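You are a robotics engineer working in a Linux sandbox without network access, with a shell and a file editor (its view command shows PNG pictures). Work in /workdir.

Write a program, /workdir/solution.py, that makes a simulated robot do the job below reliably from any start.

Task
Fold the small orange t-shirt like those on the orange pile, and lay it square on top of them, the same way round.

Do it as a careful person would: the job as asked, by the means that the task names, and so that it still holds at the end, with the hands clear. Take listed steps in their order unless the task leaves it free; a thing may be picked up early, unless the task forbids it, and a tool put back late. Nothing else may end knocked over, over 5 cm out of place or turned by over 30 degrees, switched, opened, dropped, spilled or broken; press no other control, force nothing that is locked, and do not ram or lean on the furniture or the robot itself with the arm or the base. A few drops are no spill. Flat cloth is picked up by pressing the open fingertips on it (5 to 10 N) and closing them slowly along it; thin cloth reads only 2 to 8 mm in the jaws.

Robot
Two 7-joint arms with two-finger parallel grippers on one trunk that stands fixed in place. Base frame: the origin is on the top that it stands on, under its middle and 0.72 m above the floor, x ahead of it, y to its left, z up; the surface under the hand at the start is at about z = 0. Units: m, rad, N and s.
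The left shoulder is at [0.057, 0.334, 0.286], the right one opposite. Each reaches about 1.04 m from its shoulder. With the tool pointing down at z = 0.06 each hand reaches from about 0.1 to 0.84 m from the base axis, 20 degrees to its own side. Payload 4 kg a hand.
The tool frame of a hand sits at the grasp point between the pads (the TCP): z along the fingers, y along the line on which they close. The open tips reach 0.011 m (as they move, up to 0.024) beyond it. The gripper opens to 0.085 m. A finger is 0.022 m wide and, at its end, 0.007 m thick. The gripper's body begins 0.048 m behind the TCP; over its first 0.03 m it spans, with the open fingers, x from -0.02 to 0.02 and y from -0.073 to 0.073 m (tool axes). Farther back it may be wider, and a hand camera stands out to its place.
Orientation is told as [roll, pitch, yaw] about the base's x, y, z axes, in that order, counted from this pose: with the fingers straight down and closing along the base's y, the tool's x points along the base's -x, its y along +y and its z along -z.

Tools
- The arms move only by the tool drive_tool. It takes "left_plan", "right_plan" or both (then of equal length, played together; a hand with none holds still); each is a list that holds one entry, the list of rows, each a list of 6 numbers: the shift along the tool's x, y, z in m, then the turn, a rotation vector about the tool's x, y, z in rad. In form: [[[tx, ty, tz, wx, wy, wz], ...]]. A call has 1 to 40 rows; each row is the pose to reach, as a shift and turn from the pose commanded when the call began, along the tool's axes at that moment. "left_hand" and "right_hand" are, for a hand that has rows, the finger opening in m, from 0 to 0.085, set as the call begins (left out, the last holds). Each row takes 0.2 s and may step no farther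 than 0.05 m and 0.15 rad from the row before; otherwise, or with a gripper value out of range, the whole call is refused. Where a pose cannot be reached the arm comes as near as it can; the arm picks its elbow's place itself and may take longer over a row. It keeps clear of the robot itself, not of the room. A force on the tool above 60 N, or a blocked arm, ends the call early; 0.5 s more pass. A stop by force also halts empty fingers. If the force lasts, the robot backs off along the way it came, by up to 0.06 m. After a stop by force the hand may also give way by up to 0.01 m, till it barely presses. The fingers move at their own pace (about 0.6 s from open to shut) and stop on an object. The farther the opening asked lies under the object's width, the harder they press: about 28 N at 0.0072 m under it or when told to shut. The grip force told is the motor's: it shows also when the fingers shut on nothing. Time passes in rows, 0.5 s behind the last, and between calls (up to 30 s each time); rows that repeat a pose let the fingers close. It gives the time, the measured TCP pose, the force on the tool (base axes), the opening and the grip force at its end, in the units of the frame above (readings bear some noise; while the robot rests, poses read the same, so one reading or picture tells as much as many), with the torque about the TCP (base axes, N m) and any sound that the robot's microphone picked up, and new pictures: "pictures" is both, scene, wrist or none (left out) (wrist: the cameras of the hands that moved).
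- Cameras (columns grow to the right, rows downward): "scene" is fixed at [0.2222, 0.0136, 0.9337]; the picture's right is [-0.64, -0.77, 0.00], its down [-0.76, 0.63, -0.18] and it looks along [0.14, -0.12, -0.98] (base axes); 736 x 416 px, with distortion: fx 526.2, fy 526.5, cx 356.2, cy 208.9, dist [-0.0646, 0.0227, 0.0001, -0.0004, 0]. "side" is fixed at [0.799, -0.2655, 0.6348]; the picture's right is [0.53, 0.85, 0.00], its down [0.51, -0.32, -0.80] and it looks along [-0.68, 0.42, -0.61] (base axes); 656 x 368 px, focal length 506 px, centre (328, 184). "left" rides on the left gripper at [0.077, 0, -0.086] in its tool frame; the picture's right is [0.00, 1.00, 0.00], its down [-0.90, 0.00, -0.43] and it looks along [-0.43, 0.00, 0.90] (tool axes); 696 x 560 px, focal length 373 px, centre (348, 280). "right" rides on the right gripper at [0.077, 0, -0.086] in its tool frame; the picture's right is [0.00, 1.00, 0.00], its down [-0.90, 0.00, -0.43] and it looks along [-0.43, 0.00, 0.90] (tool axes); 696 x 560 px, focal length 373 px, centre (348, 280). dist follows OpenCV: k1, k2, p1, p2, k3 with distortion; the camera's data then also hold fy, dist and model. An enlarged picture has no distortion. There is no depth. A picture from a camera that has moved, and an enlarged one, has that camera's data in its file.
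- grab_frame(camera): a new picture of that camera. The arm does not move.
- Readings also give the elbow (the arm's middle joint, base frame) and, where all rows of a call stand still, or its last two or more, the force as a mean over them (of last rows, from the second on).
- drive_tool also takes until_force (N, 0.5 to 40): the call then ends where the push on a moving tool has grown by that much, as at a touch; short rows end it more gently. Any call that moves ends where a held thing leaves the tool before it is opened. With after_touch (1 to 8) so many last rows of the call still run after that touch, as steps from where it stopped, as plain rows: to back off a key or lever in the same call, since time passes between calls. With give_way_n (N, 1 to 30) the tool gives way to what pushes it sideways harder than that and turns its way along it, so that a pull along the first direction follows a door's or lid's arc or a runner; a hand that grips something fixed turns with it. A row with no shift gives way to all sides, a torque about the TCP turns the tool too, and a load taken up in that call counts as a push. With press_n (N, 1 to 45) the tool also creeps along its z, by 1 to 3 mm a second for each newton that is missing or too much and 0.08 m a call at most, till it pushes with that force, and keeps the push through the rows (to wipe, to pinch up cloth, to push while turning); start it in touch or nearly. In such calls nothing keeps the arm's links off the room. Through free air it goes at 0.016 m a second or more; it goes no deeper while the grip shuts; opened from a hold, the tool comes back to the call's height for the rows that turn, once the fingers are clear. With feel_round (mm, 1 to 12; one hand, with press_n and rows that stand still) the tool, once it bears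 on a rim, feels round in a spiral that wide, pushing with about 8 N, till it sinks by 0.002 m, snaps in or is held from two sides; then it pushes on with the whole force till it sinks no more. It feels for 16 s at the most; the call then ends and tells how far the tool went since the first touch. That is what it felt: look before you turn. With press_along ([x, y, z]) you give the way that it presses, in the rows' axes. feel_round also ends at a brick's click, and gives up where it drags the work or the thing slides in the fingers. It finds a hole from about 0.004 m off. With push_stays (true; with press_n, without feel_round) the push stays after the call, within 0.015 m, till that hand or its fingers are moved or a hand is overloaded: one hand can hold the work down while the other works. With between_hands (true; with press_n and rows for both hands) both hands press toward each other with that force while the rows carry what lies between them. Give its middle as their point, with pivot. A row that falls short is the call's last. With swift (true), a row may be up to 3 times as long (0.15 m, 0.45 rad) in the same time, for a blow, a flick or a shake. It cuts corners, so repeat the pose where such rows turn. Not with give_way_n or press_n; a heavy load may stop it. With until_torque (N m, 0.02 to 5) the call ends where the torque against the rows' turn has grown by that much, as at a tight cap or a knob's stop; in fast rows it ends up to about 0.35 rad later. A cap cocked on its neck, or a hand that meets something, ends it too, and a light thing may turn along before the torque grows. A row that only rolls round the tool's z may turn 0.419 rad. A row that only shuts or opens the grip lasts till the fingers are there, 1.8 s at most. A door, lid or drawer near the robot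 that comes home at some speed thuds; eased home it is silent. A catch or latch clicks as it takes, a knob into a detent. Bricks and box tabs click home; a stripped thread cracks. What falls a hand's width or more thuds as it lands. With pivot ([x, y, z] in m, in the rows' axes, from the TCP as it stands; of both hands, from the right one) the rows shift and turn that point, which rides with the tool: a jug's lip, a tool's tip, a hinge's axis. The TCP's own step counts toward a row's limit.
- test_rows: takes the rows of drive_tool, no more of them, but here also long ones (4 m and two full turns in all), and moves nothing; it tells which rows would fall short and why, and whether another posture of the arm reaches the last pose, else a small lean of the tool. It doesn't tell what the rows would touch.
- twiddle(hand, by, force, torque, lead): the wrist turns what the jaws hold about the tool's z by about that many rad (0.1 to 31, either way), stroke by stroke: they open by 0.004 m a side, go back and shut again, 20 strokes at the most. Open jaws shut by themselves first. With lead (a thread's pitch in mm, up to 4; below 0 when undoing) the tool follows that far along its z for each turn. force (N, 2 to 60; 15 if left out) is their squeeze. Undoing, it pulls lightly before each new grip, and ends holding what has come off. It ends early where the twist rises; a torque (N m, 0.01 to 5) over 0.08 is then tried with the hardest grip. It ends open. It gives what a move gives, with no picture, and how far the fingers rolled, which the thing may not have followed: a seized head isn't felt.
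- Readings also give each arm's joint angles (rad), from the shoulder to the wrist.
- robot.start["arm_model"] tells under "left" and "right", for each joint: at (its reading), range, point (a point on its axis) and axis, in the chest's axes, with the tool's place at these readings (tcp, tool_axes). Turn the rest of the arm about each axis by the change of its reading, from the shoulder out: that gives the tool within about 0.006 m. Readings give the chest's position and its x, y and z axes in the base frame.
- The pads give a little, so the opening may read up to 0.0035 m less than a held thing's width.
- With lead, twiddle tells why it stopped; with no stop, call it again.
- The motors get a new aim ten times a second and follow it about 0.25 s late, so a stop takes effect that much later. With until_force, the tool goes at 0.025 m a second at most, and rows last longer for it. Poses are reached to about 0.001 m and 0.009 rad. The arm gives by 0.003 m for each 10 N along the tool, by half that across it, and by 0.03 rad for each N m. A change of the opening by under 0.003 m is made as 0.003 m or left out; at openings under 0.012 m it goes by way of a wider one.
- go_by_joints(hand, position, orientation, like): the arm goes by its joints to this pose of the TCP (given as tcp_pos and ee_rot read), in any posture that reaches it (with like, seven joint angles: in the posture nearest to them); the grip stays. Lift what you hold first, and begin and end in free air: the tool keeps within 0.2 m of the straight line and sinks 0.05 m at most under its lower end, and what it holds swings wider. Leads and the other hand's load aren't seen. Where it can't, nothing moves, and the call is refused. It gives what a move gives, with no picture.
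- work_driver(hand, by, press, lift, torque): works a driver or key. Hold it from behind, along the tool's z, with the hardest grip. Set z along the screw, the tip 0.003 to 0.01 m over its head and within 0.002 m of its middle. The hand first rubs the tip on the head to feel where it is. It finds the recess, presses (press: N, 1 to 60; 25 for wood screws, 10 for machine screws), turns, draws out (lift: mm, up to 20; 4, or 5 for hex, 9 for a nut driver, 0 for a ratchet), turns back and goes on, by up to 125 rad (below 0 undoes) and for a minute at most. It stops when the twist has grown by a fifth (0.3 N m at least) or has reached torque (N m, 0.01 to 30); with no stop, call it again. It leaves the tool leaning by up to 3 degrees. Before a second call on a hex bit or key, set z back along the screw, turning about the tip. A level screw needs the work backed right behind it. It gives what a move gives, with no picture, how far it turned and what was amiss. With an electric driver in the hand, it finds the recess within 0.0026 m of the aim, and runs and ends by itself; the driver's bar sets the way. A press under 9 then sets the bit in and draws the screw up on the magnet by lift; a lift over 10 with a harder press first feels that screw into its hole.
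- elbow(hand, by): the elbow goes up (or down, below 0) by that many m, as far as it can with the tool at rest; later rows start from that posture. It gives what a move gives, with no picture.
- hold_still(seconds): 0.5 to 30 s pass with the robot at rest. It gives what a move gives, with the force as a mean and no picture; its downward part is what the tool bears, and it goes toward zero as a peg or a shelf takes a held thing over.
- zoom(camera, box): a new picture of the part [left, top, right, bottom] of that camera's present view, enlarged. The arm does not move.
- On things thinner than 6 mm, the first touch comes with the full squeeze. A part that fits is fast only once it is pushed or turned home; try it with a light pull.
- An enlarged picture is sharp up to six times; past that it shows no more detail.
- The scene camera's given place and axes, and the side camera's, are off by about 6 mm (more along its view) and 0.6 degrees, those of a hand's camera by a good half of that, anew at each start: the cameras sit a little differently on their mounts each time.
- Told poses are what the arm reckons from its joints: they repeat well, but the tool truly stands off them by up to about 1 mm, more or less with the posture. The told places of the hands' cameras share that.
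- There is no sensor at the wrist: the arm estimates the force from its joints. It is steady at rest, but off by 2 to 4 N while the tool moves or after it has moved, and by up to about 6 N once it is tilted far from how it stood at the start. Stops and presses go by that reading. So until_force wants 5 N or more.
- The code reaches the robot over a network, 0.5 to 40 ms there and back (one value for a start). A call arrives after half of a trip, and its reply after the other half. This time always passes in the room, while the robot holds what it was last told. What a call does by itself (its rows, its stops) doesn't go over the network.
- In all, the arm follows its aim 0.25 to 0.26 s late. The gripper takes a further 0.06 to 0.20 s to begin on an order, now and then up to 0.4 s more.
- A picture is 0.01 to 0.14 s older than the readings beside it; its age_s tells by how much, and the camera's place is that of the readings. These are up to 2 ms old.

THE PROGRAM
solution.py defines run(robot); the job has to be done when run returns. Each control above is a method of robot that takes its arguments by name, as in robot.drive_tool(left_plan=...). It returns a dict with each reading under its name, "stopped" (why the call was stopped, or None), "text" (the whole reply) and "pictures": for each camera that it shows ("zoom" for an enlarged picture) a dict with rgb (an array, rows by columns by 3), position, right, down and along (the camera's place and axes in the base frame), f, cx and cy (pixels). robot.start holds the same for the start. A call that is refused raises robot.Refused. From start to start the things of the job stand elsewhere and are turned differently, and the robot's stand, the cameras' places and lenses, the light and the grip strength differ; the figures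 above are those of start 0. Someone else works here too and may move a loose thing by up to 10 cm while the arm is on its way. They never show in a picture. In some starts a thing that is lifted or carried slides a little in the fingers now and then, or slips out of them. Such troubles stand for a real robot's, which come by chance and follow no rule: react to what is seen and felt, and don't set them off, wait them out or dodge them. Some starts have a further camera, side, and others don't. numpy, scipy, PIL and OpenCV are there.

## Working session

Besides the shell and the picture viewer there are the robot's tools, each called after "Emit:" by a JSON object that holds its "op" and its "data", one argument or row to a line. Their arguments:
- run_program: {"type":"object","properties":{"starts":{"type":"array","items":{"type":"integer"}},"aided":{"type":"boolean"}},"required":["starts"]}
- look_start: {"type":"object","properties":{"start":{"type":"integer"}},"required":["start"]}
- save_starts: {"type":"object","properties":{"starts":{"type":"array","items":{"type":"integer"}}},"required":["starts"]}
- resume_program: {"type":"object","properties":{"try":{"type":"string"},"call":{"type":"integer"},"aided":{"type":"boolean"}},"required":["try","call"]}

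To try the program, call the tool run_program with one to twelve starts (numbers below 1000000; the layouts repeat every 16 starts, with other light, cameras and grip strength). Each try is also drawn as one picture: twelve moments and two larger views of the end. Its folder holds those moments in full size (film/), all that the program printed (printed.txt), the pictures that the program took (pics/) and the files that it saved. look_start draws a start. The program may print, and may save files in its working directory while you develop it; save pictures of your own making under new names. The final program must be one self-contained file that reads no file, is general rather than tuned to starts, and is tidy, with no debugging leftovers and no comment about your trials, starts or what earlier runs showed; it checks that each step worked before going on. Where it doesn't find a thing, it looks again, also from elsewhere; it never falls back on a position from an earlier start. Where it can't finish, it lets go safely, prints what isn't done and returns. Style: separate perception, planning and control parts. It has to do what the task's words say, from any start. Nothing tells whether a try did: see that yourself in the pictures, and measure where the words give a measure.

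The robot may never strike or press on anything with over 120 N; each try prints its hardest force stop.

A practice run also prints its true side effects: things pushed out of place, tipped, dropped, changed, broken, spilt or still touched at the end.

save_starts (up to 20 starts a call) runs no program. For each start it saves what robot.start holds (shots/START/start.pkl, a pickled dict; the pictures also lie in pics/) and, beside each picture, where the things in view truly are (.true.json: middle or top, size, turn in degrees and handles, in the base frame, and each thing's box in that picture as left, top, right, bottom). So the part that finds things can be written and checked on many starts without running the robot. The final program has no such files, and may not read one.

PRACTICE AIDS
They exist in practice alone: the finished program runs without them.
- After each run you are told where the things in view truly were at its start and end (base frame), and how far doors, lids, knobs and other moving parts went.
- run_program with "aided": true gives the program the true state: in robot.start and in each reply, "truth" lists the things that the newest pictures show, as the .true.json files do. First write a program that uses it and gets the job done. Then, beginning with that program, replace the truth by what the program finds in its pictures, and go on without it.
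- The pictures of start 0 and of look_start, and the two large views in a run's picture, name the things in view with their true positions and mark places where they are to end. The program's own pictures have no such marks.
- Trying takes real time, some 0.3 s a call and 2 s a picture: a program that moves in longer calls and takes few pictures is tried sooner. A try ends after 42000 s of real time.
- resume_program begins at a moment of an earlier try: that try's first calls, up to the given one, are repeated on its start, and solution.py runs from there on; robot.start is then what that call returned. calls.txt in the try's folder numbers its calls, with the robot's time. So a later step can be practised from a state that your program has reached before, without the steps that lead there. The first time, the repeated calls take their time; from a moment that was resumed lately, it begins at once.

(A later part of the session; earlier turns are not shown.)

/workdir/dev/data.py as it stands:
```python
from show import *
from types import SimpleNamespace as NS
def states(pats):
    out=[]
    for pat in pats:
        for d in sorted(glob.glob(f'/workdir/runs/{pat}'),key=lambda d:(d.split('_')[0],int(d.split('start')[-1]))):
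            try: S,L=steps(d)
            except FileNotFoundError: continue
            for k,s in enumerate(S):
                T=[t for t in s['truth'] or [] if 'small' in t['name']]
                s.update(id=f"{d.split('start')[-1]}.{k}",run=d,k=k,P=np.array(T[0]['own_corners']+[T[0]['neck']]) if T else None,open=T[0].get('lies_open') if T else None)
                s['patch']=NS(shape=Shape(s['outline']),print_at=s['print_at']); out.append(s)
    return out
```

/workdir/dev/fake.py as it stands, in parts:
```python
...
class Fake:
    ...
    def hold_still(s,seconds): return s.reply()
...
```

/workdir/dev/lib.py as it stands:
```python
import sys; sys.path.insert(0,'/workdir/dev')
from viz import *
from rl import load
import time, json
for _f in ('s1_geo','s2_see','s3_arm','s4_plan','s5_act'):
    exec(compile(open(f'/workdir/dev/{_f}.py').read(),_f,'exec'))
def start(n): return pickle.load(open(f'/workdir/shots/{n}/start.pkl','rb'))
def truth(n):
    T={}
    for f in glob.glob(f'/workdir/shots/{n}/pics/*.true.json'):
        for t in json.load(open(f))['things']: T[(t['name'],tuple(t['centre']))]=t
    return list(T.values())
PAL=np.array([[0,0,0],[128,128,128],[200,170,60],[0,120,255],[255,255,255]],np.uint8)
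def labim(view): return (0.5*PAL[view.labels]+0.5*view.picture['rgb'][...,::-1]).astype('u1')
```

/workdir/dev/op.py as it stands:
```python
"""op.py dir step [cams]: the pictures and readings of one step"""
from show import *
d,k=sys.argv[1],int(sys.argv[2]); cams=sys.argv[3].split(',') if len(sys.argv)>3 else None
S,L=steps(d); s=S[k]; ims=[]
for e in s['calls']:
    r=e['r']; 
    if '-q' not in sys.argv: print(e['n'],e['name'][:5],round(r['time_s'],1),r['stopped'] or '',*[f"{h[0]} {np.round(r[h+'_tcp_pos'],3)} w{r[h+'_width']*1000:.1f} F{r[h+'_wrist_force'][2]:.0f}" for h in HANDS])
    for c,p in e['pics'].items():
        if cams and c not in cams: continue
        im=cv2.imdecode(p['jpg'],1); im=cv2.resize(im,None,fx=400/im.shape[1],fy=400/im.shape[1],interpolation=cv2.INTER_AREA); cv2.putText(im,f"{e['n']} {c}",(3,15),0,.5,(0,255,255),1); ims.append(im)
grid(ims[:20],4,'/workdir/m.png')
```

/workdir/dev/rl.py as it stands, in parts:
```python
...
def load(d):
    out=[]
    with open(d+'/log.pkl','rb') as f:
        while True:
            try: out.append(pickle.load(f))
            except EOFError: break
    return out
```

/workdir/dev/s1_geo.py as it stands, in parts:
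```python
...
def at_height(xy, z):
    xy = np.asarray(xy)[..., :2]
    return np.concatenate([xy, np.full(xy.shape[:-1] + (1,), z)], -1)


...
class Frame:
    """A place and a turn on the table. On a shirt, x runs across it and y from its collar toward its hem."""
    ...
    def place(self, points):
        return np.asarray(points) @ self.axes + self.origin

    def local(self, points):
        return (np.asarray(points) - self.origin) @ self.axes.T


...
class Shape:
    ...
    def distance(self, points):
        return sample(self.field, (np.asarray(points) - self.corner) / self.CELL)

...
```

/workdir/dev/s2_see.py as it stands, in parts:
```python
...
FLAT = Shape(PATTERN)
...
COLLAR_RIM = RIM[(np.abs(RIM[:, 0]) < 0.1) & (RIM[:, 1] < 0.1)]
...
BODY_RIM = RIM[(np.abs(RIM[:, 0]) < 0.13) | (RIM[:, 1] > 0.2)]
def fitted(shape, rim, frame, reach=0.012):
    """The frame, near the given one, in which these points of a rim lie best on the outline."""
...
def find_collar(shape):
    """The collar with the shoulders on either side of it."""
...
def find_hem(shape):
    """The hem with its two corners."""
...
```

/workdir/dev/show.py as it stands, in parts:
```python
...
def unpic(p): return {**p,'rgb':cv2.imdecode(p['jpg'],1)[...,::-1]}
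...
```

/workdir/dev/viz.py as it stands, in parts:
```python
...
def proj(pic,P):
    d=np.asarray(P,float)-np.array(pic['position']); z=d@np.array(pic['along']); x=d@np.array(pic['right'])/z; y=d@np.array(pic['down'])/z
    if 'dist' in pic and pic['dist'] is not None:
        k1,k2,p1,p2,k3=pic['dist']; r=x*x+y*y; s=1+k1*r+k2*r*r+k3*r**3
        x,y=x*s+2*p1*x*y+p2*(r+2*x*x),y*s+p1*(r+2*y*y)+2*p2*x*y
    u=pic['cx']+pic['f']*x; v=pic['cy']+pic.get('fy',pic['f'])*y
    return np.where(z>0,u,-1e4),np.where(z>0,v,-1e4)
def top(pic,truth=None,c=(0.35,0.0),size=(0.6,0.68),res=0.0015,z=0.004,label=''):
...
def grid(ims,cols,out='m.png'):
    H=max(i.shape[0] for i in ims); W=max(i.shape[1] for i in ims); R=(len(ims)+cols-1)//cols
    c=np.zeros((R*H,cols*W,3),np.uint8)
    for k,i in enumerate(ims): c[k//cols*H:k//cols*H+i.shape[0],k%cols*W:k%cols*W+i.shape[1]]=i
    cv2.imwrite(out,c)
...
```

View /workdir/m.png

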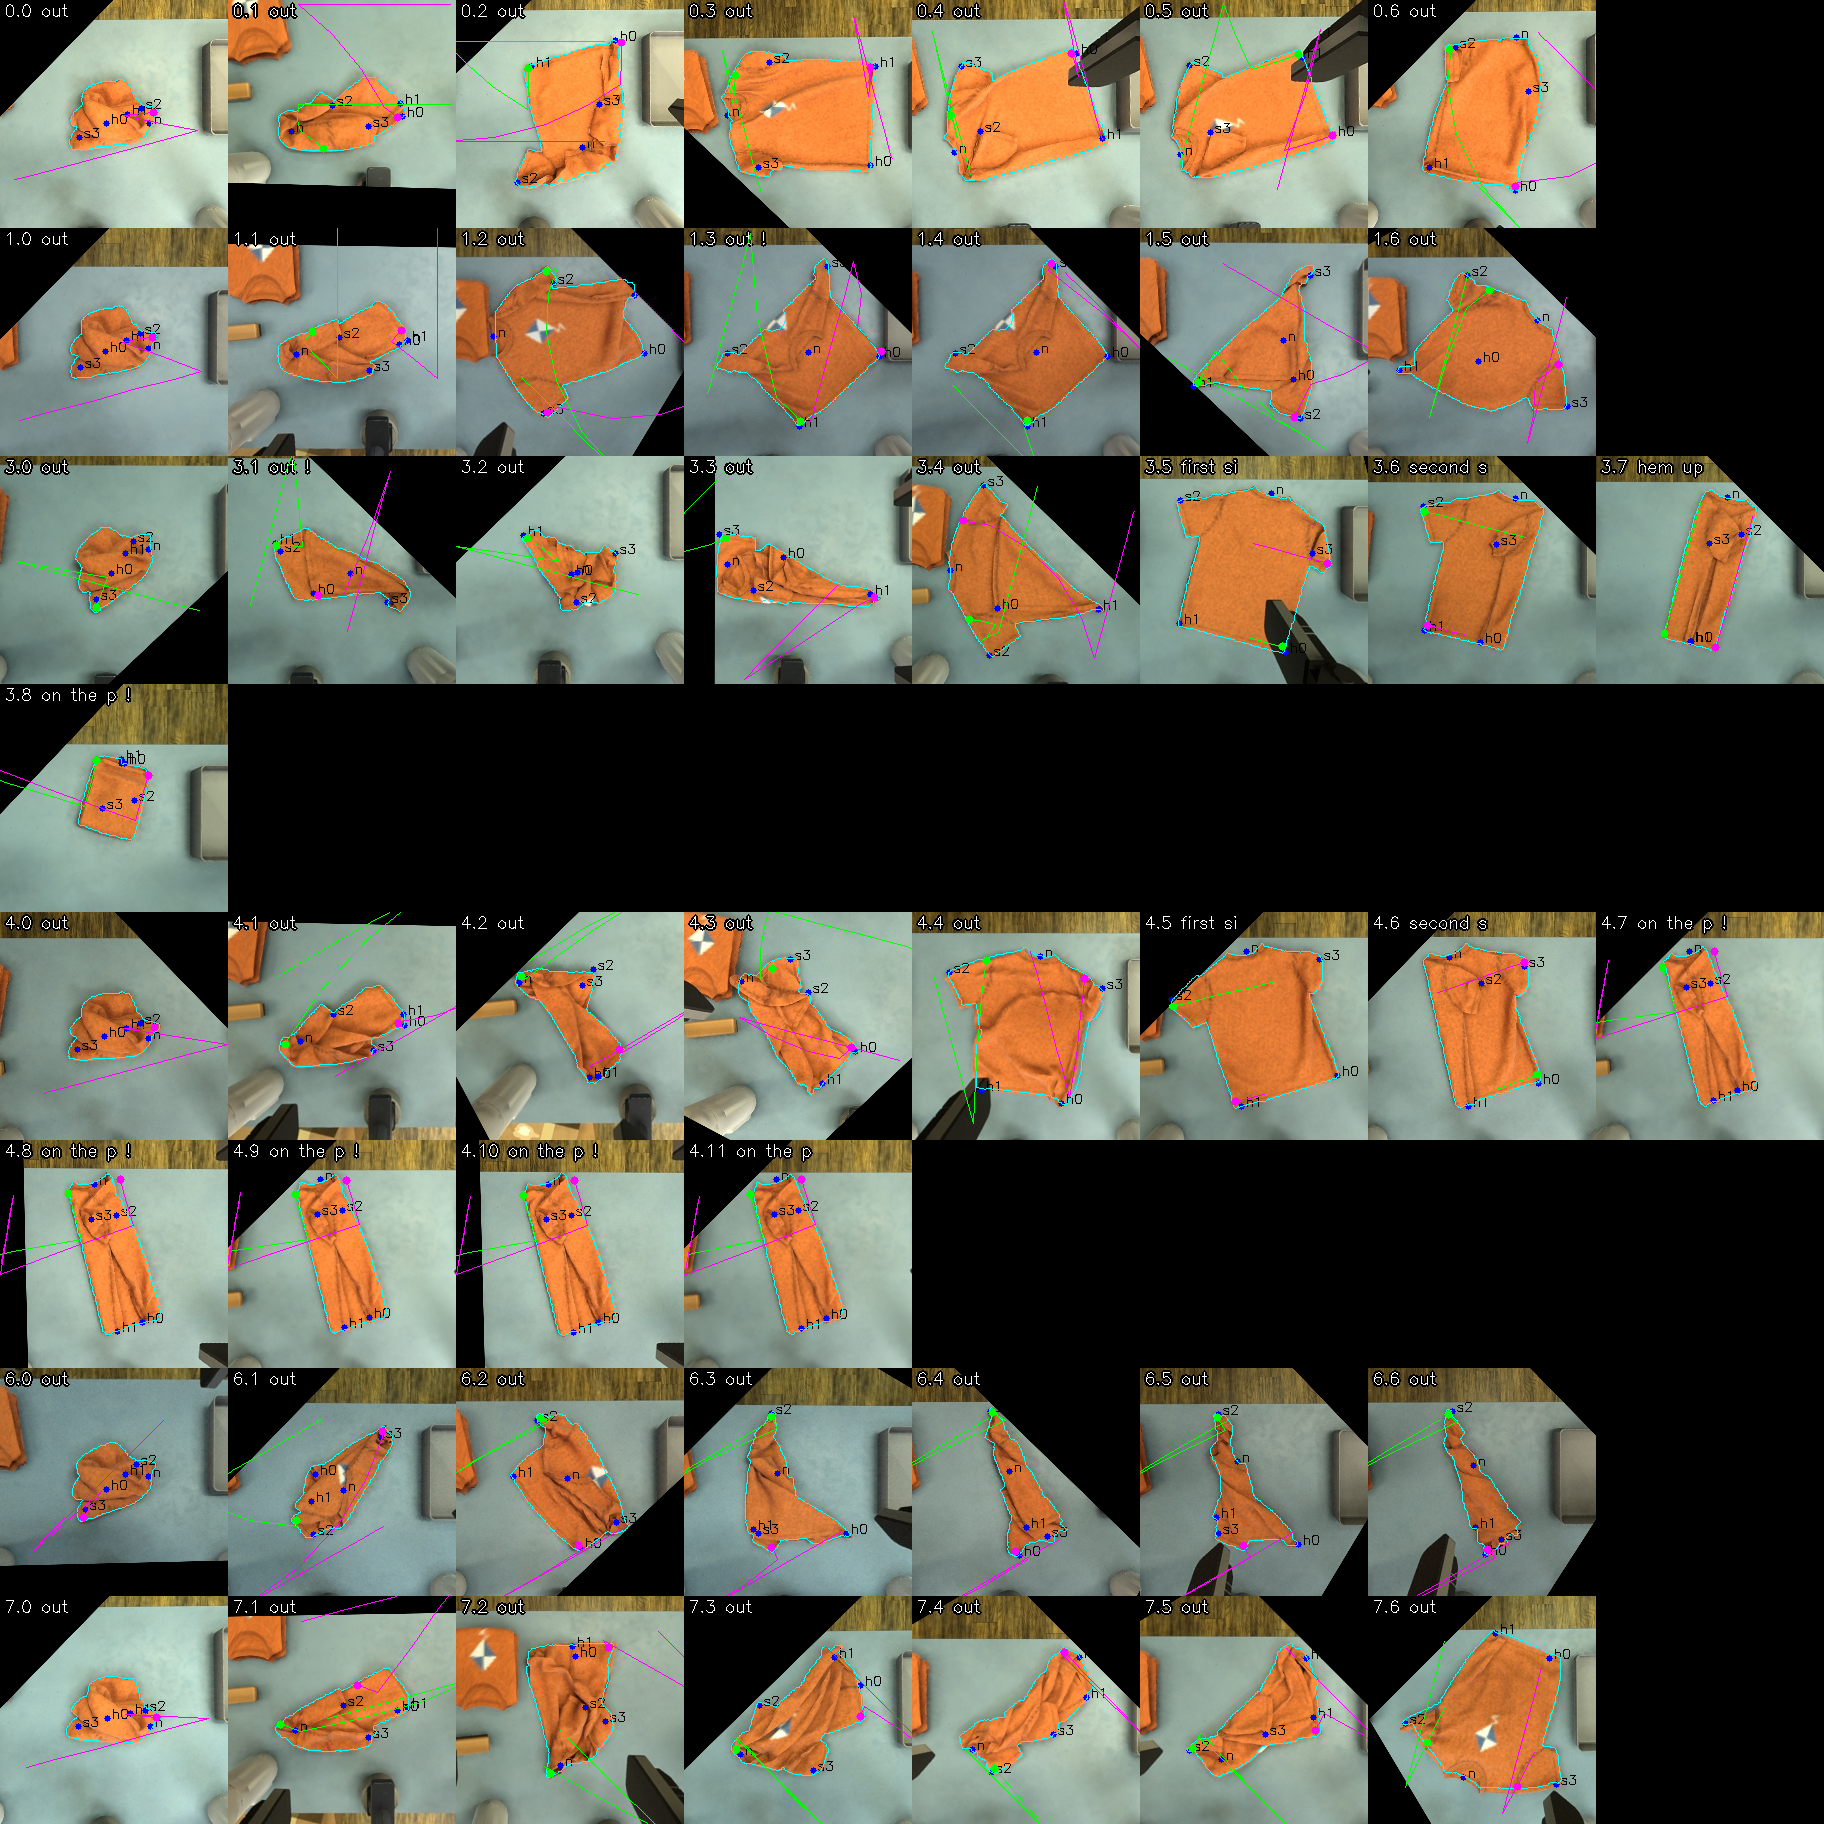

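```bash
cd /workdir/dev; export OMP_NUM_THREADS=1 OPENBLAS_NUM_THREADS=1; cat viz.py; cat > t16.py <<'E'
from data import *
S={s['id']:s for s in states(['009*'])}
ims=[]
for i in sys.argv[1:]:
    s=S[i]; o=s['outline']; c=s['P'][4,:2]
    best=min(s['pics'][::-1],key=lambda p:-np.mean([(u>0)&(u<696)&(v>0)&(v<560) for u,v in [proj(p,at_height(o,0))]]))
    res=0.0008; im=top(unpic(best),None,c,(0.32,0.32),res,label=i); H,W=im.shape[:2]
    px=lambda p:np.stack([W/2-(np.asarray(p)[...,1]-c[1])/res,H/2-(np.asarray(p)[...,0]-c[0])/res],-1).astype('i4')
    for q in px(o)[::3]: cv2.circle(im,tuple(q.tolist()),0,(255,255,0),-1)
    p=find_collar(s['patch'].shape)
    if p.frame:
        for q in px(p.frame.place(COLLAR_RIM)): cv2.circle(im,tuple(q.tolist()),1,(0,255,0),-1)
    cv2.putText(im,f'{p.score:.2f}',(3,40),0,.6,(0,255,255),1)
    ims.append(im)
grid(ims,4,'/workdir/m.png')
E
python t16.py 3.4 12.6 4.4 3.5 0.3 1.2 7.6 1.6
```

```text
import sys, glob, pickle, numpy as np, cv2
def proj(pic,P):
    d=np.asarray(P,float)-np.array(pic['position']); z=d@np.array(pic['along']); x=d@np.array(pic['right'])/z; y=d@np.array(pic['down'])/z
    if 'dist' in pic and pic['dist'] is not None:
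        k1,k2,p1,p2,k3=pic['dist']; r=x*x+y*y; s=1+k1*r+k2*r*r+k3*r**3
        x,y=x*s+2*p1*x*y+p2*(r+2*x*x),y*s+p1*(r+2*y*y)+2*p2*x*y
    u=pic['cx']+pic['f']*x; v=pic['cy']+pic.get('fy',pic['f'])*y
    return np.where(z>0,u,-1e4),np.where(z>0,v,-1e4)
def top(pic,truth=None,c=(0.35,0.0),size=(0.6,0.68),res=0.0015,z=0.004,label=''):
    H,W=int(size[0]/res),int(size[1]/res)
    X=c[0]+(H/2-np.arange(H))*res; Y=c[1]+(W/2-np.arange(W))*res
    P=np.stack(np.broadcast_arrays(X[:,None],Y[None],z),-1); u,v=proj(pic,P)
    im=cv2.remap(np.ascontiguousarray(pic['rgb'][:,:,::-1]),u.astype('f4'),v.astype('f4'),cv2.INTER_LINEAR)
    px=lambda p:(int(W/2-(p[1]-c[1])/res),int(H/2-(p[0]-c[0])/res))
    for t in truth or []:
        if 'small' in t['name']:
            for n,p in zip(['h0','h1','s2','s3','n'],t['own_corners']+[t['neck']]):
                cv2.circle(im,px(p),3,(255,0,0),-1); cv2.putText(im,n,(px(p)[0]+4,px(p)[1]),0,0.45,(0,0,0),1)
    cv2.putText(im,label,(4,16),0,0.55,(0,0,0),3); cv2.putText(im,label,(4,16),0,0.55,(255,255,255),1)
    return im
def grid(ims,cols,out='m.png'):
    H=max(i.shape[0] for i in ims); W=max(i.shape[1] for i in ims); R=(len(ims)+cols-1)//cols
    c=np.zeros((R*H,cols*W,3),np.uint8)
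    for k,i in enumerate(ims): c[k//cols*H:k//cols*H+i.shape[0],k%cols*W:k%cols*W+i.shape[1]]=i
    cv2.imwrite(out,c)
def shot(d,pat,k=0):
    return pickle.load(open(sorted(glob.glob(f'{d}/shot_*{pat}.pkl'))[k],'rb'))
```

View /workdir/m.png

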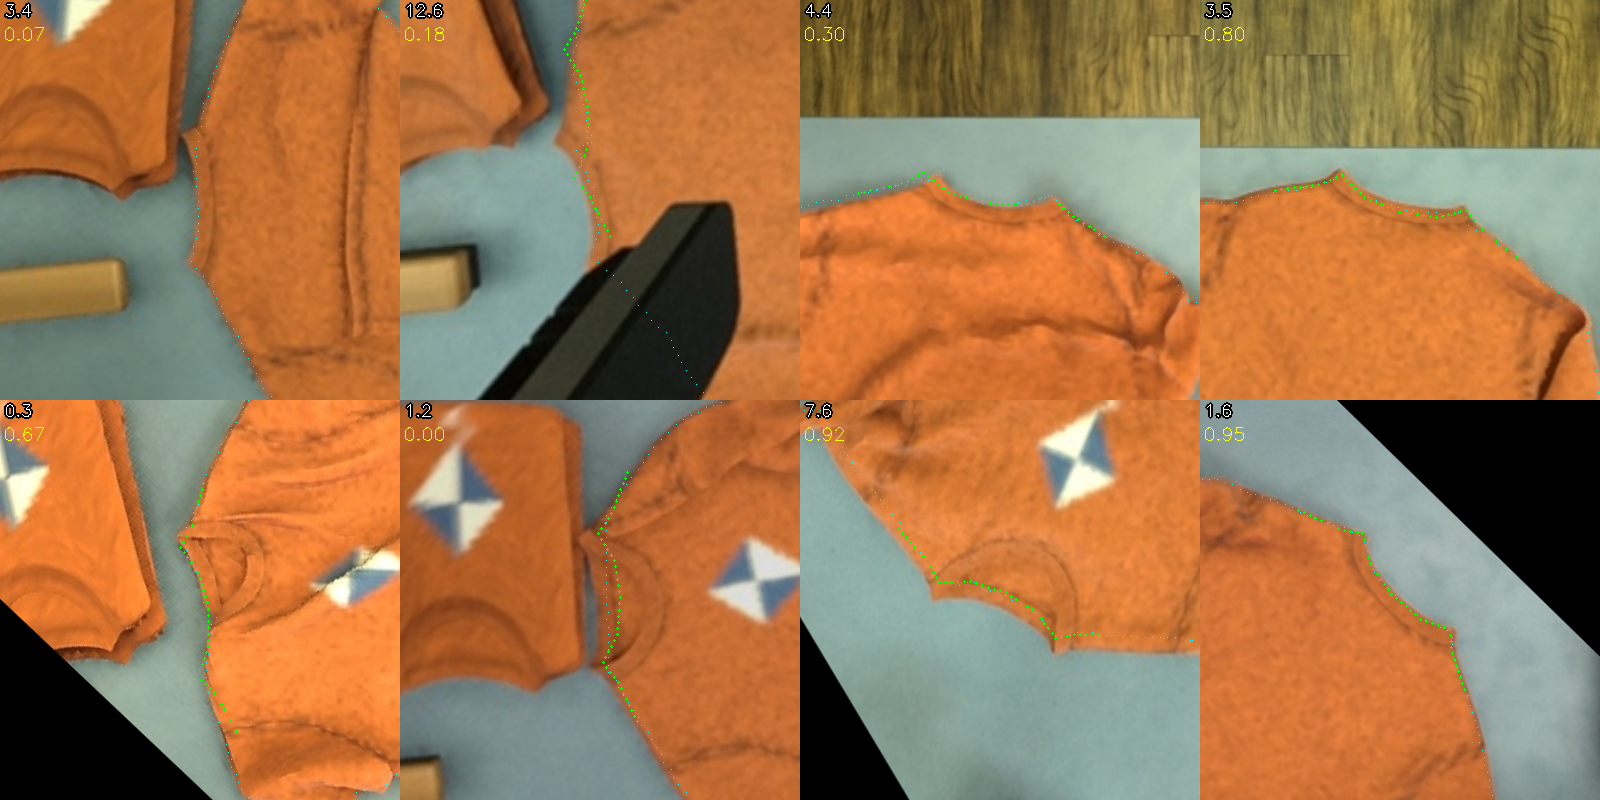

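```bash
cd /workdir/dev; export OMP_NUM_THREADS=1 OPENBLAS_NUM_THREADS=1; cat > t17.py <<'E'
from data import *
print(cv2.__version__, hasattr(cv2,'SIFT_create'))
for d in sorted(glob.glob('../runs/009_*')):
    L=load(d)
    for e in L:
        if e['kind']=='pile' and e['box']:
            T=[t for t in e['truth'] if 'small' not in t['name'] and 'orange' in t['name']]
            if not T: continue
            o,a,w,l,so=e['box']; m=Frame(o,a).place([0,l/2]); t=max(T,key=lambda t:t['centre'][2])
            print(d[-7:],np.round((m-t['centre'][:2])*1000,1),'top %.0f w %.0f l %.0f'%(e['top']*1e3,w*1e3,l*1e3),'ang %.1f'%np.degrees(a),t.get('turn'), 'print',np.round(Frame(t['centre'][:2],a).local(e['print_at'])*1e3,1))
print(T)
E
python t17.py
```

```text
4.12.0 True
_start0 [-0.6 -1.7] top 27 w 180 l 227 ang -77.8 None print [ 3.1 39.5]
_start1 [-1.8 -4.3] top 35 w 178 l 223 ang -89.0 None print [ 6.1 37.3]
start11 [-2.6  2.1] top 27 w 184 l 229 ang -106.6 None print [ 0.6 37.4]
start11 [-6.   0.4] top 40 w 178 l 223 ang -106.6 None print [ 3.3 33.4]
start12 [-5.6 -0.4] top 40 w 177 l 220 ang -72.4 None print [ 0.9 38.7]
start15 [-3.2 -0.1] top 34 w 178 l 222 ang -87.1 None print [ 1.1 35.8]
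_start3 [-1.5 -2.7] top 34 w 180 l 223 ang -96.8 None print [ 4.8 37.9]
_start3 [-3.1  0.3] top 33 w 178 l 220 ang -96.1 None print [ 1.  36.2]
_start4 [-5.3  0. ] top 37 w 181 l 223 ang -99.3 None print [ 3.2 34.6]
_start4 [-8.2  4.3] top 28 w 184 l 222 ang -100.6 None print [-0.8 30.9]
_start4 [-8.   4.7] top 26 w 184 l 223 ang -100.5 None print [-1.5 30.5]
_start4 [-7.9  3.8] top 28 w 182 l 223 ang -100.4 None print [-0.4 30.6]
_start4 [-2.5  5. ] top 37 w 177 l 225 ang -100.1 None print [-2.8 36.5]
_start4 [-8.4  0.8] top 40 w 178 l 217 ang -100.5 None print [ 2.4 33.7]
_start6 [0.5 1.3] top 32 w 180 l 223 ang -80.2 None print [ 0.4 40.4]
_start7 [-4.9 -2.1] top 36 w 180 l 224 ang -89.6 None print [ 3.7 35.4]
_start8 [-0.5  0.8] top 35 w 180 l 219 ang -98.0 None print [ 1.3 39.3]
_start9 [ 1.9 -5.6] top 39 w 180 l 224 ang -98.1 None print [ 7.3 42.3]
[{'name': 'folded orange t-shirt', 'centre': [0.379, 0.429, 0.031], 'size': [0.189, 0.229, 0.021], 'yaw': 82.0, 'tilt': 0, 'foot_top_z': [0.021, 0.042]}, {'name': 'folded orange t-shirt', 'centre': [0.369, 0.433, 0.01], 'size': [0.189, 0.229, 0.021], 'yaw': 79.0, 'tilt': 0, 'foot_top_z': [-0.002, 0.022]}]
```

```bash
cd /workdir; cp solution.py dev/old/solution_009.py; cat > solution.py <<'E'
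import time
def run(robot):
    t=time.time()
    robot.hold_still(seconds=8)
    print("clock", round(t%10000), round(time.time()%10000), sorted(robot.start)[:60] if 0 else "arm_model" in robot.start, list(robot.start.get("pictures") or []))
E
head -12 runs/009_start3/calls.txt | cut -c1-150
```

```text
1 2.9 s go_by_joints
2 5.2 s go_by_joints
3 5.9 s drive_tool
4 7.1 s drive_tool
5 7.8 s drive_tool
6 11.2 s go_by_joints
7 11.9 s drive_tool
8 20.4 s go_by_joints
9 21.7 s drive_tool
10 23.5 s drive_tool
11 24.4 s drive_tool
12 29.1 s drive_tool
```

Emit:
{"op": "resume_program", "data": {
  "try": "009_start3",
  "call": 1,
  "aided": true
}}

```text
start 3: the program ran to its end; ended at 11 s after 1 calls; force stops 0; side effects: none; picture: runs/010_start3/film.png
truly, at the start (base frame, m): small orange t-shirt middle [0.343, -0.012, 0.026], its own corners (two of the hem, then the upper outer ends) [[0.324, -0.014, 0.001], [0.379, -0.052, 0.001], [0.414, -0.075, 0.005], [0.251, 0.027, 0.001]], the middle of its top edge [0.392, -0.117, 0.001], 24% lying open; folded orange t-shirt middle [0.46, 0.379, 0.031], turned 84.0 degrees; folded orange t-shirt middle [0.45, 0.383, 0.01], turned 81.0 degrees; grey returns basket middle [0.435, -0.4, 0.025], turned 90.0 degrees; clothes brush middle [0.265, 0.4, 0.015], turned 96.0 degrees
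truly, at the end (base frame, m): small orange t-shirt middle [0.343, -0.012, 0.026], its own corners (two of the hem, then the upper outer ends) [[0.324, -0.014, 0.001], [0.379, -0.052, 0.001], [0.414, -0.075, 0.005], [0.251, 0.027, 0.001]], the middle of its top edge [0.392, -0.117, 0.001], 24% lying open; folded orange t-shirt middle [0.46, 0.379, 0.031], turned 84.0 degrees; folded orange t-shirt middle [0.45, 0.383, 0.01], turned 81.0 degrees; clothes brush middle [0.265, 0.4, 0.015], turned 96.0 degrees; grey returns basket middle [0.435, -0.4, 0.025], turned 90.0 degrees
clock 3007 3022 True []
```

Emit:
{"op": "resume_program", "data": {
  "try": "009_start4",
  "call": 1,
  "aided": true
}}

```text
start 4: the program ran to its end; ended at 12 s after 1 calls; force stops 0; side effects: none; picture: runs/011_start4/film.png
truly, at the start (base frame, m): small orange t-shirt middle [0.374, 0.043, 0.026], its own corners (two of the hem, then the upper outer ends) [[0.358, 0.053, 0.001], [0.38, -0.01, 0.001], [0.395, -0.049, 0.005], [0.323, 0.128, 0.001]], the middle of its top edge [0.353, -0.07, 0.001], 24% lying open; grey returns basket middle [0.435, -0.4, 0.025], turned 90.0 degrees; folded orange t-shirt middle [0.46, 0.425, 0.031], turned 81.0 degrees; folded orange t-shirt middle [0.45, 0.428, 0.01], turned 78.0 degrees; clothes brush middle [0.265, 0.4, 0.015], turned 96.0 degrees
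truly, at the end (base frame, m): small orange t-shirt middle [0.374, 0.043, 0.026], its own corners (two of the hem, then the upper outer ends) [[0.358, 0.053, 0.001], [0.38, -0.01, 0.001], [0.395, -0.049, 0.005], [0.323, 0.128, 0.001]], the middle of its top edge [0.353, -0.07, 0.001], 24% lying open; folded orange t-shirt middle [0.46, 0.425, 0.031], turned 81.0 degrees; folded orange t-shirt middle [0.45, 0.428, 0.01], turned 78.0 degrees; clothes brush middle [0.265, 0.4, 0.015], turned 96.0 degrees; grey returns basket middle [0.435, -0.4, 0.025], turned 90.0 degrees
clock 3074 3087 True []
```

```bash
cd /workdir/dev; export OMP_NUM_THREADS=1 OPENBLAS_NUM_THREADS=1; cat > t18.py <<'E'
from data import *
for s in states(['009*']):
    if s.get('name','lay it out')=='lay it out' or 'calls' not in s: continue
    hs=list(s['routes']); seq=[]
    for e in s['calls']:
        r=e['r']
        if e['name']=='drive_tool' and min(r[h+'_tcp_pos'][2] for h in hs)<0.04 or any(r[h+'_width']<.02 for h in hs):
            seq.append(f"{e['n']}:"+'/'.join(f"z{r[h+'_tcp_pos'][2]*1e3:.0f},w{r[h+'_width']*1e3:.1f},F{r[h+'_wrist_force'][2]:.0f}" for h in hs))
    print(s['id'],s['name'][-10:],*seq[:5])
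E
python t18.py; python op.py ../runs/009_start3 8 left,right,scene -q
```

```text
3.5 first side 67:z31,w32.8,F16/z25,w31.9,F8 68:z29,w3.1,F11/z26,w3.1,F7 69:z39,w3.1,F-0/z38,w3.1,F1
3.6 econd side 77:z25,w31.9,F5/z26,w32.5,F2 78:z25,w31.9,F5/z25,w32.5,F6 79:z26,w2.0,F5/z26,w2.8,F8 80:z38,w2.0,F1/z39,w2.8,F-0
3.7 the hem up 89:z26,w32.8,F11/z26,w31.9,F7 90:z27,w2.5,F10/z27,w2.5,F5 91:z44,w2.5,F1/z44,w2.5,F1
3.8 n the pile 103:z30,w31.6,F10/z29,w32.8,F9 104:z30,w5.6,F9/z30,w4.5,F9 105:z288,w3.6,F0/z284,w2.5,F0 106:z75,w3.6,F6/z74,w2.5,F0
4.5 first side 72:z25,w31.9,F4/z25,w31.9,F5 73:z26,w1.9,F5/z26,w2.5,F3 74:z40,w1.9,F0/z39,w2.5,F-0
4.6 econd side 82:z26,w32.5,F3/z26,w32.5,F5 83:z26,w32.5,F6/z26,w32.5,F4 84:z26,w1.9,F4/z26,w2.5,F5 85:z39,w1.9,F-0/z39,w2.5,F1
4.7 n the pile 98:z25,w31.6,F3/z25,w31.9,F2 99:z25,w31.6,F6/z25,w31.9,F5 100:z25,w1.9,F5/z25,w0.0,F3
4.8 n the pile 113:z27,w32.9,F6/z24,w31.6,F1 114:z27,w32.9,F5/z23,w31.6,F2 115:z27,w32.9,F5/z23,w31.6,F6 116:z27,w1.9,F4/z24,w0.0,F2
4.9 n the pile 128:z26,w31.9,F5/z23,w31.9,F1 129:z26,w31.9,F5/z23,w31.9,F2 130:z26,w31.9,F5/z23,w32.5,F4 131:z26,w1.9,F4/z23,w0.0,F5
4.10 n the pile 143:z25,w31.9,F4/z24,w31.9,F-2 144:z25,w31.9,F4/z23,w31.9,F-0 145:z25,w31.9,F4/z23,w32.5,F3 146:z26,w1.5,F2/z23,w0.0,F5
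11.4 first side 59:z26,w31.5,F5/z26,w32.3,F3 60:z26,w2.1,F4/z27,w2.3,F4 61:z39,w2.1,F2/z39,w2.3,F-0
11.5 econd side 69:z33,w31.9,F22/z26,w31.9,F6 70:z30,w2.3,F12/z27,w2.3,F8 71:z40,w2.3,F0/z38,w2.3,F2
11.6 the hem up 79:z26,w32.8,F11/z26,w31.9,F6 80:z28,w3.2,F10/z27,w3.2,F6 81:z44,w3.2,F2/z44,w2.7,F-2
11.7 n the pile 94:z30,w31.9,F10/z30,w31.9,F8 95:z31,w2.7,F9/z30,w2.7,F9 96:z302,w2.7,F2/z300,w2.7,F-2 97:z80,w2.7,F3/z80,w2.7,F-0
```

View /workdir/m.png

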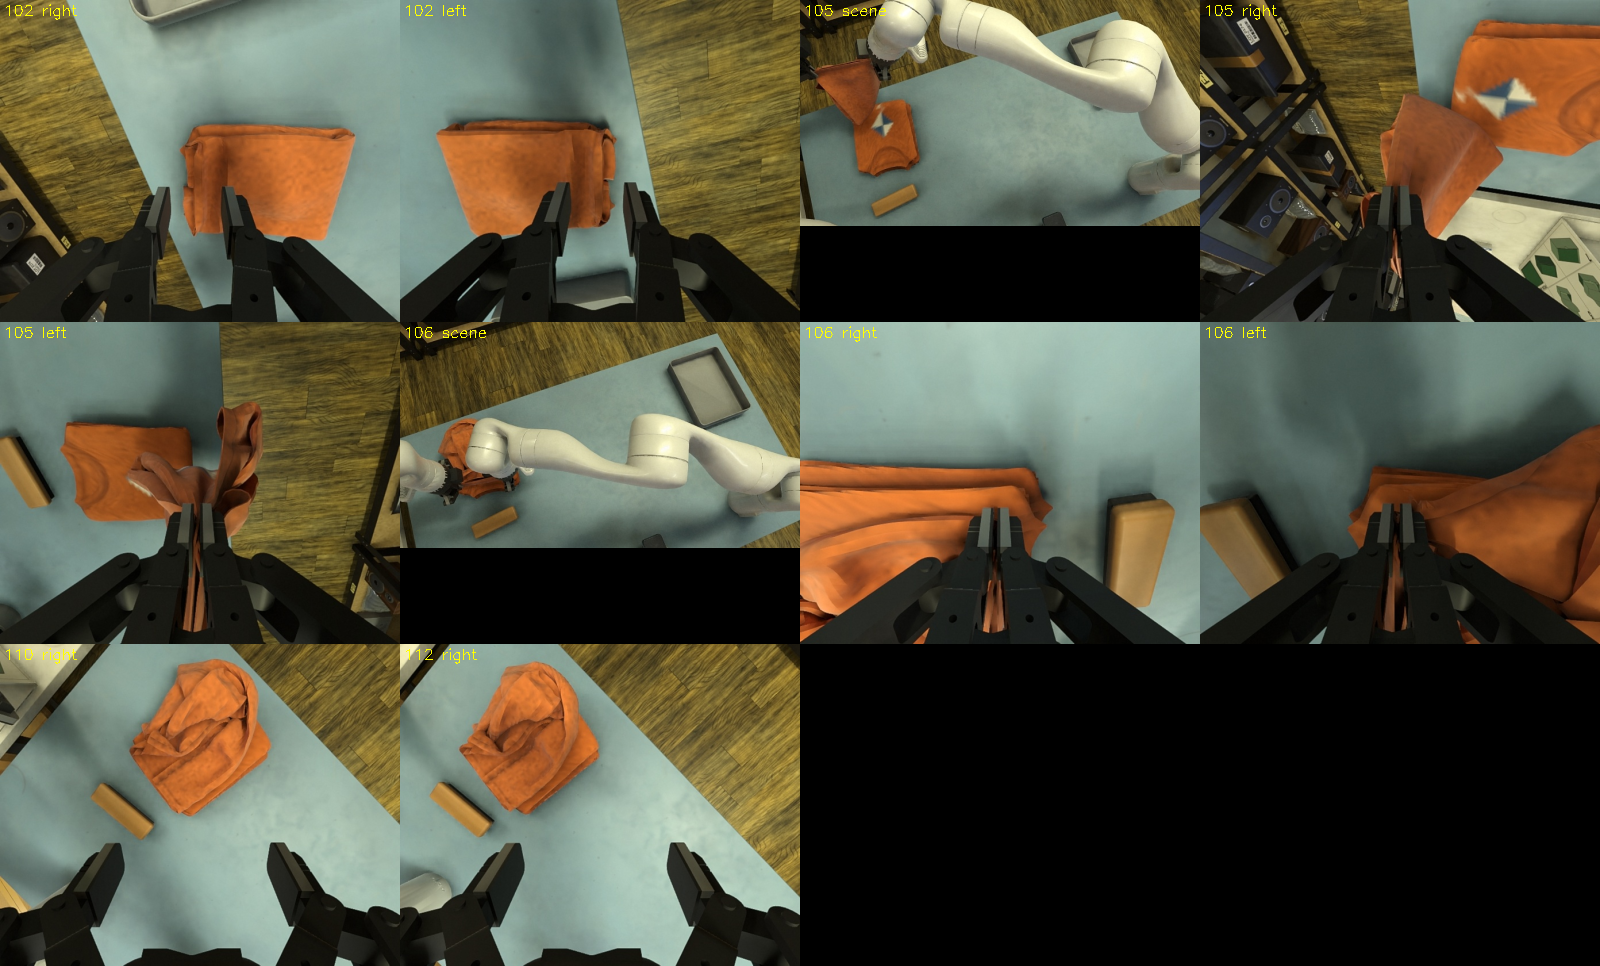

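```bash
cd /workdir/dev; export OMP_NUM_THREADS=1 OPENBLAS_NUM_THREADS=1; cat ed.py; cat > t19.py <<'E'
from data import *
S=states(['009*']); prev=None
for s in S:
    sh=s['patch'].shape
    if sh.area>0.11:
        c,h=find_collar(sh),find_hem(sh); best=None
        for p in (c,h):
            if p.score>0.1:
                f=fitted(sh,BODY_RIM,p.frame,0.02); off=sh.distance(f.place(BODY_RIM)); q=np.percentile(np.abs(off),[50,80,95,100])
                if best is None or q[1]<best[0][1]: best=(q,f,off)
        if best and best[0][1]<0.03:
            q,f,off=best; e=f.local(sh.outline); e=e[e[:,1]<0.22]
            txt=''
            if prev and prev['run']==s['run'] and len(prev['routes'])==2:
                rel=f.local(np.array([r[-1,:2] for r in prev['routes'].values()])); txt=f"released at {np.round(rel*1e3).tolist()}"
                pc=find_collar(prev['patch'].shape)
                if pc.frame: txt+=f" pinched {np.round(pc.frame.local(np.array([r[0,:2] for r in prev['routes'].values()]))*1e3).tolist()}"
            print(s['id'],s.get('name','')[-8:],'A%.3f c%.2f h%.2f'%(sh.area,c.score,h.score),np.round(q*1e3),'reach',np.round([e[:,0].min()*1e3,e[:,0].max()*1e3]),s['print_at'] is not None,txt)
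    prev=s if 'routes' in s else None
print(FLAT.area)
E
python t19.py; python show.py ../runs/009_start8 ../runs/009_start9 ../runs/009_start11 ../runs/009_start12 ../runs/009_start15
```

```text
def sub(f,*pairs):
    s=open(f).read()
    for a,b in zip(pairs[::2],pairs[1::2]):
        assert s.count(a)==1,(f,a,s.count(a)); s=s.replace(a,b)
    open(f,'w').write(s)
def swap(f,a,b,new):
    s=open(f).read(); i=s.index(a); j=s.index(b,i+1) if b else len(s); open(f,'w').write(s[:i]+new+s[j:])
0.3 y it out A0.124 c0.67 h0.91 [ 5. 10. 21. 35.] reach [-171.  181.] True released at [[148.0, 431.0], [-132.0, 420.0]] pinched [[221.0, 35.0], [120.0, 286.0]]
0.4 y it out A0.115 c0.70 h0.81 [ 7. 30. 33. 36.] reach [-195.  146.] False released at [[107.0, 42.0], [144.0, 420.0]] pinched [[-115.0, 47.0], [-89.0, 425.0]]
3.5 rst side A0.139 c0.80 h0.96 [2. 3. 5. 9.] reach [-216.  246.] False released at [[-144.0, 59.0], [134.0, 61.0]] pinched [[347.0, 78.0], [151.0, 272.0]]
4.4 y it out A0.125 c0.30 h0.53 [17. 29. 34. 43.] reach [-193.  251.] False released at [[-118.0, 395.0], [-147.0, 83.0]] pinched [[-124.0, 322.0], [-29.0, 23.0]]
4.5 rst side A0.134 c0.91 h0.94 [ 4. 11. 17. 20.] reach [-200.  247.] False released at [[-138.0, 66.0], [142.0, 58.0]] pinched [[-145.0, 52.0], [135.0, 50.0]]
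7.6 y it out A0.127 c0.92 h0.34 [14. 24. 48. 70.] reach [-219.  148.] True released at [[108.0, 66.0], [145.0, 412.0]] pinched [[-84.0, 24.0], [-103.0, 371.0]]
11.4 rst side A0.143 c0.91 h0.93 [1. 2. 4. 8.] reach [-232.  246.] False released at [[-150.0, 70.0], [142.0, 57.0]] pinched [[-149.0, 54.0], [144.0, 52.0]]
12.6 rst side A0.144 c0.18 h0.97 [ 1.  2.  4. 20.] reach [-222.  250.] False released at [[-136.0, 72.0], [147.0, 68.0]] pinched [[-143.0, 53.0], [140.0, 53.0]]
15.5 y it out A0.134 c0.79 h0.96 [ 2.  4.  7. 11.] reach [-183.  226.] False released at [[-105.0, 41.0], [123.0, 44.0]] pinched [[-112.0, 40.0], [115.0, 51.0]]
15.6 y it out A0.132 c0.78 h0.76 [ 1.  2.  5. 11.] reach [-186.  187.] False released at [[145.0, 425.0], [-157.0, 418.0]] pinched [[121.0, 421.0], [-181.0, 410.0]]
0.1458590009745061
```

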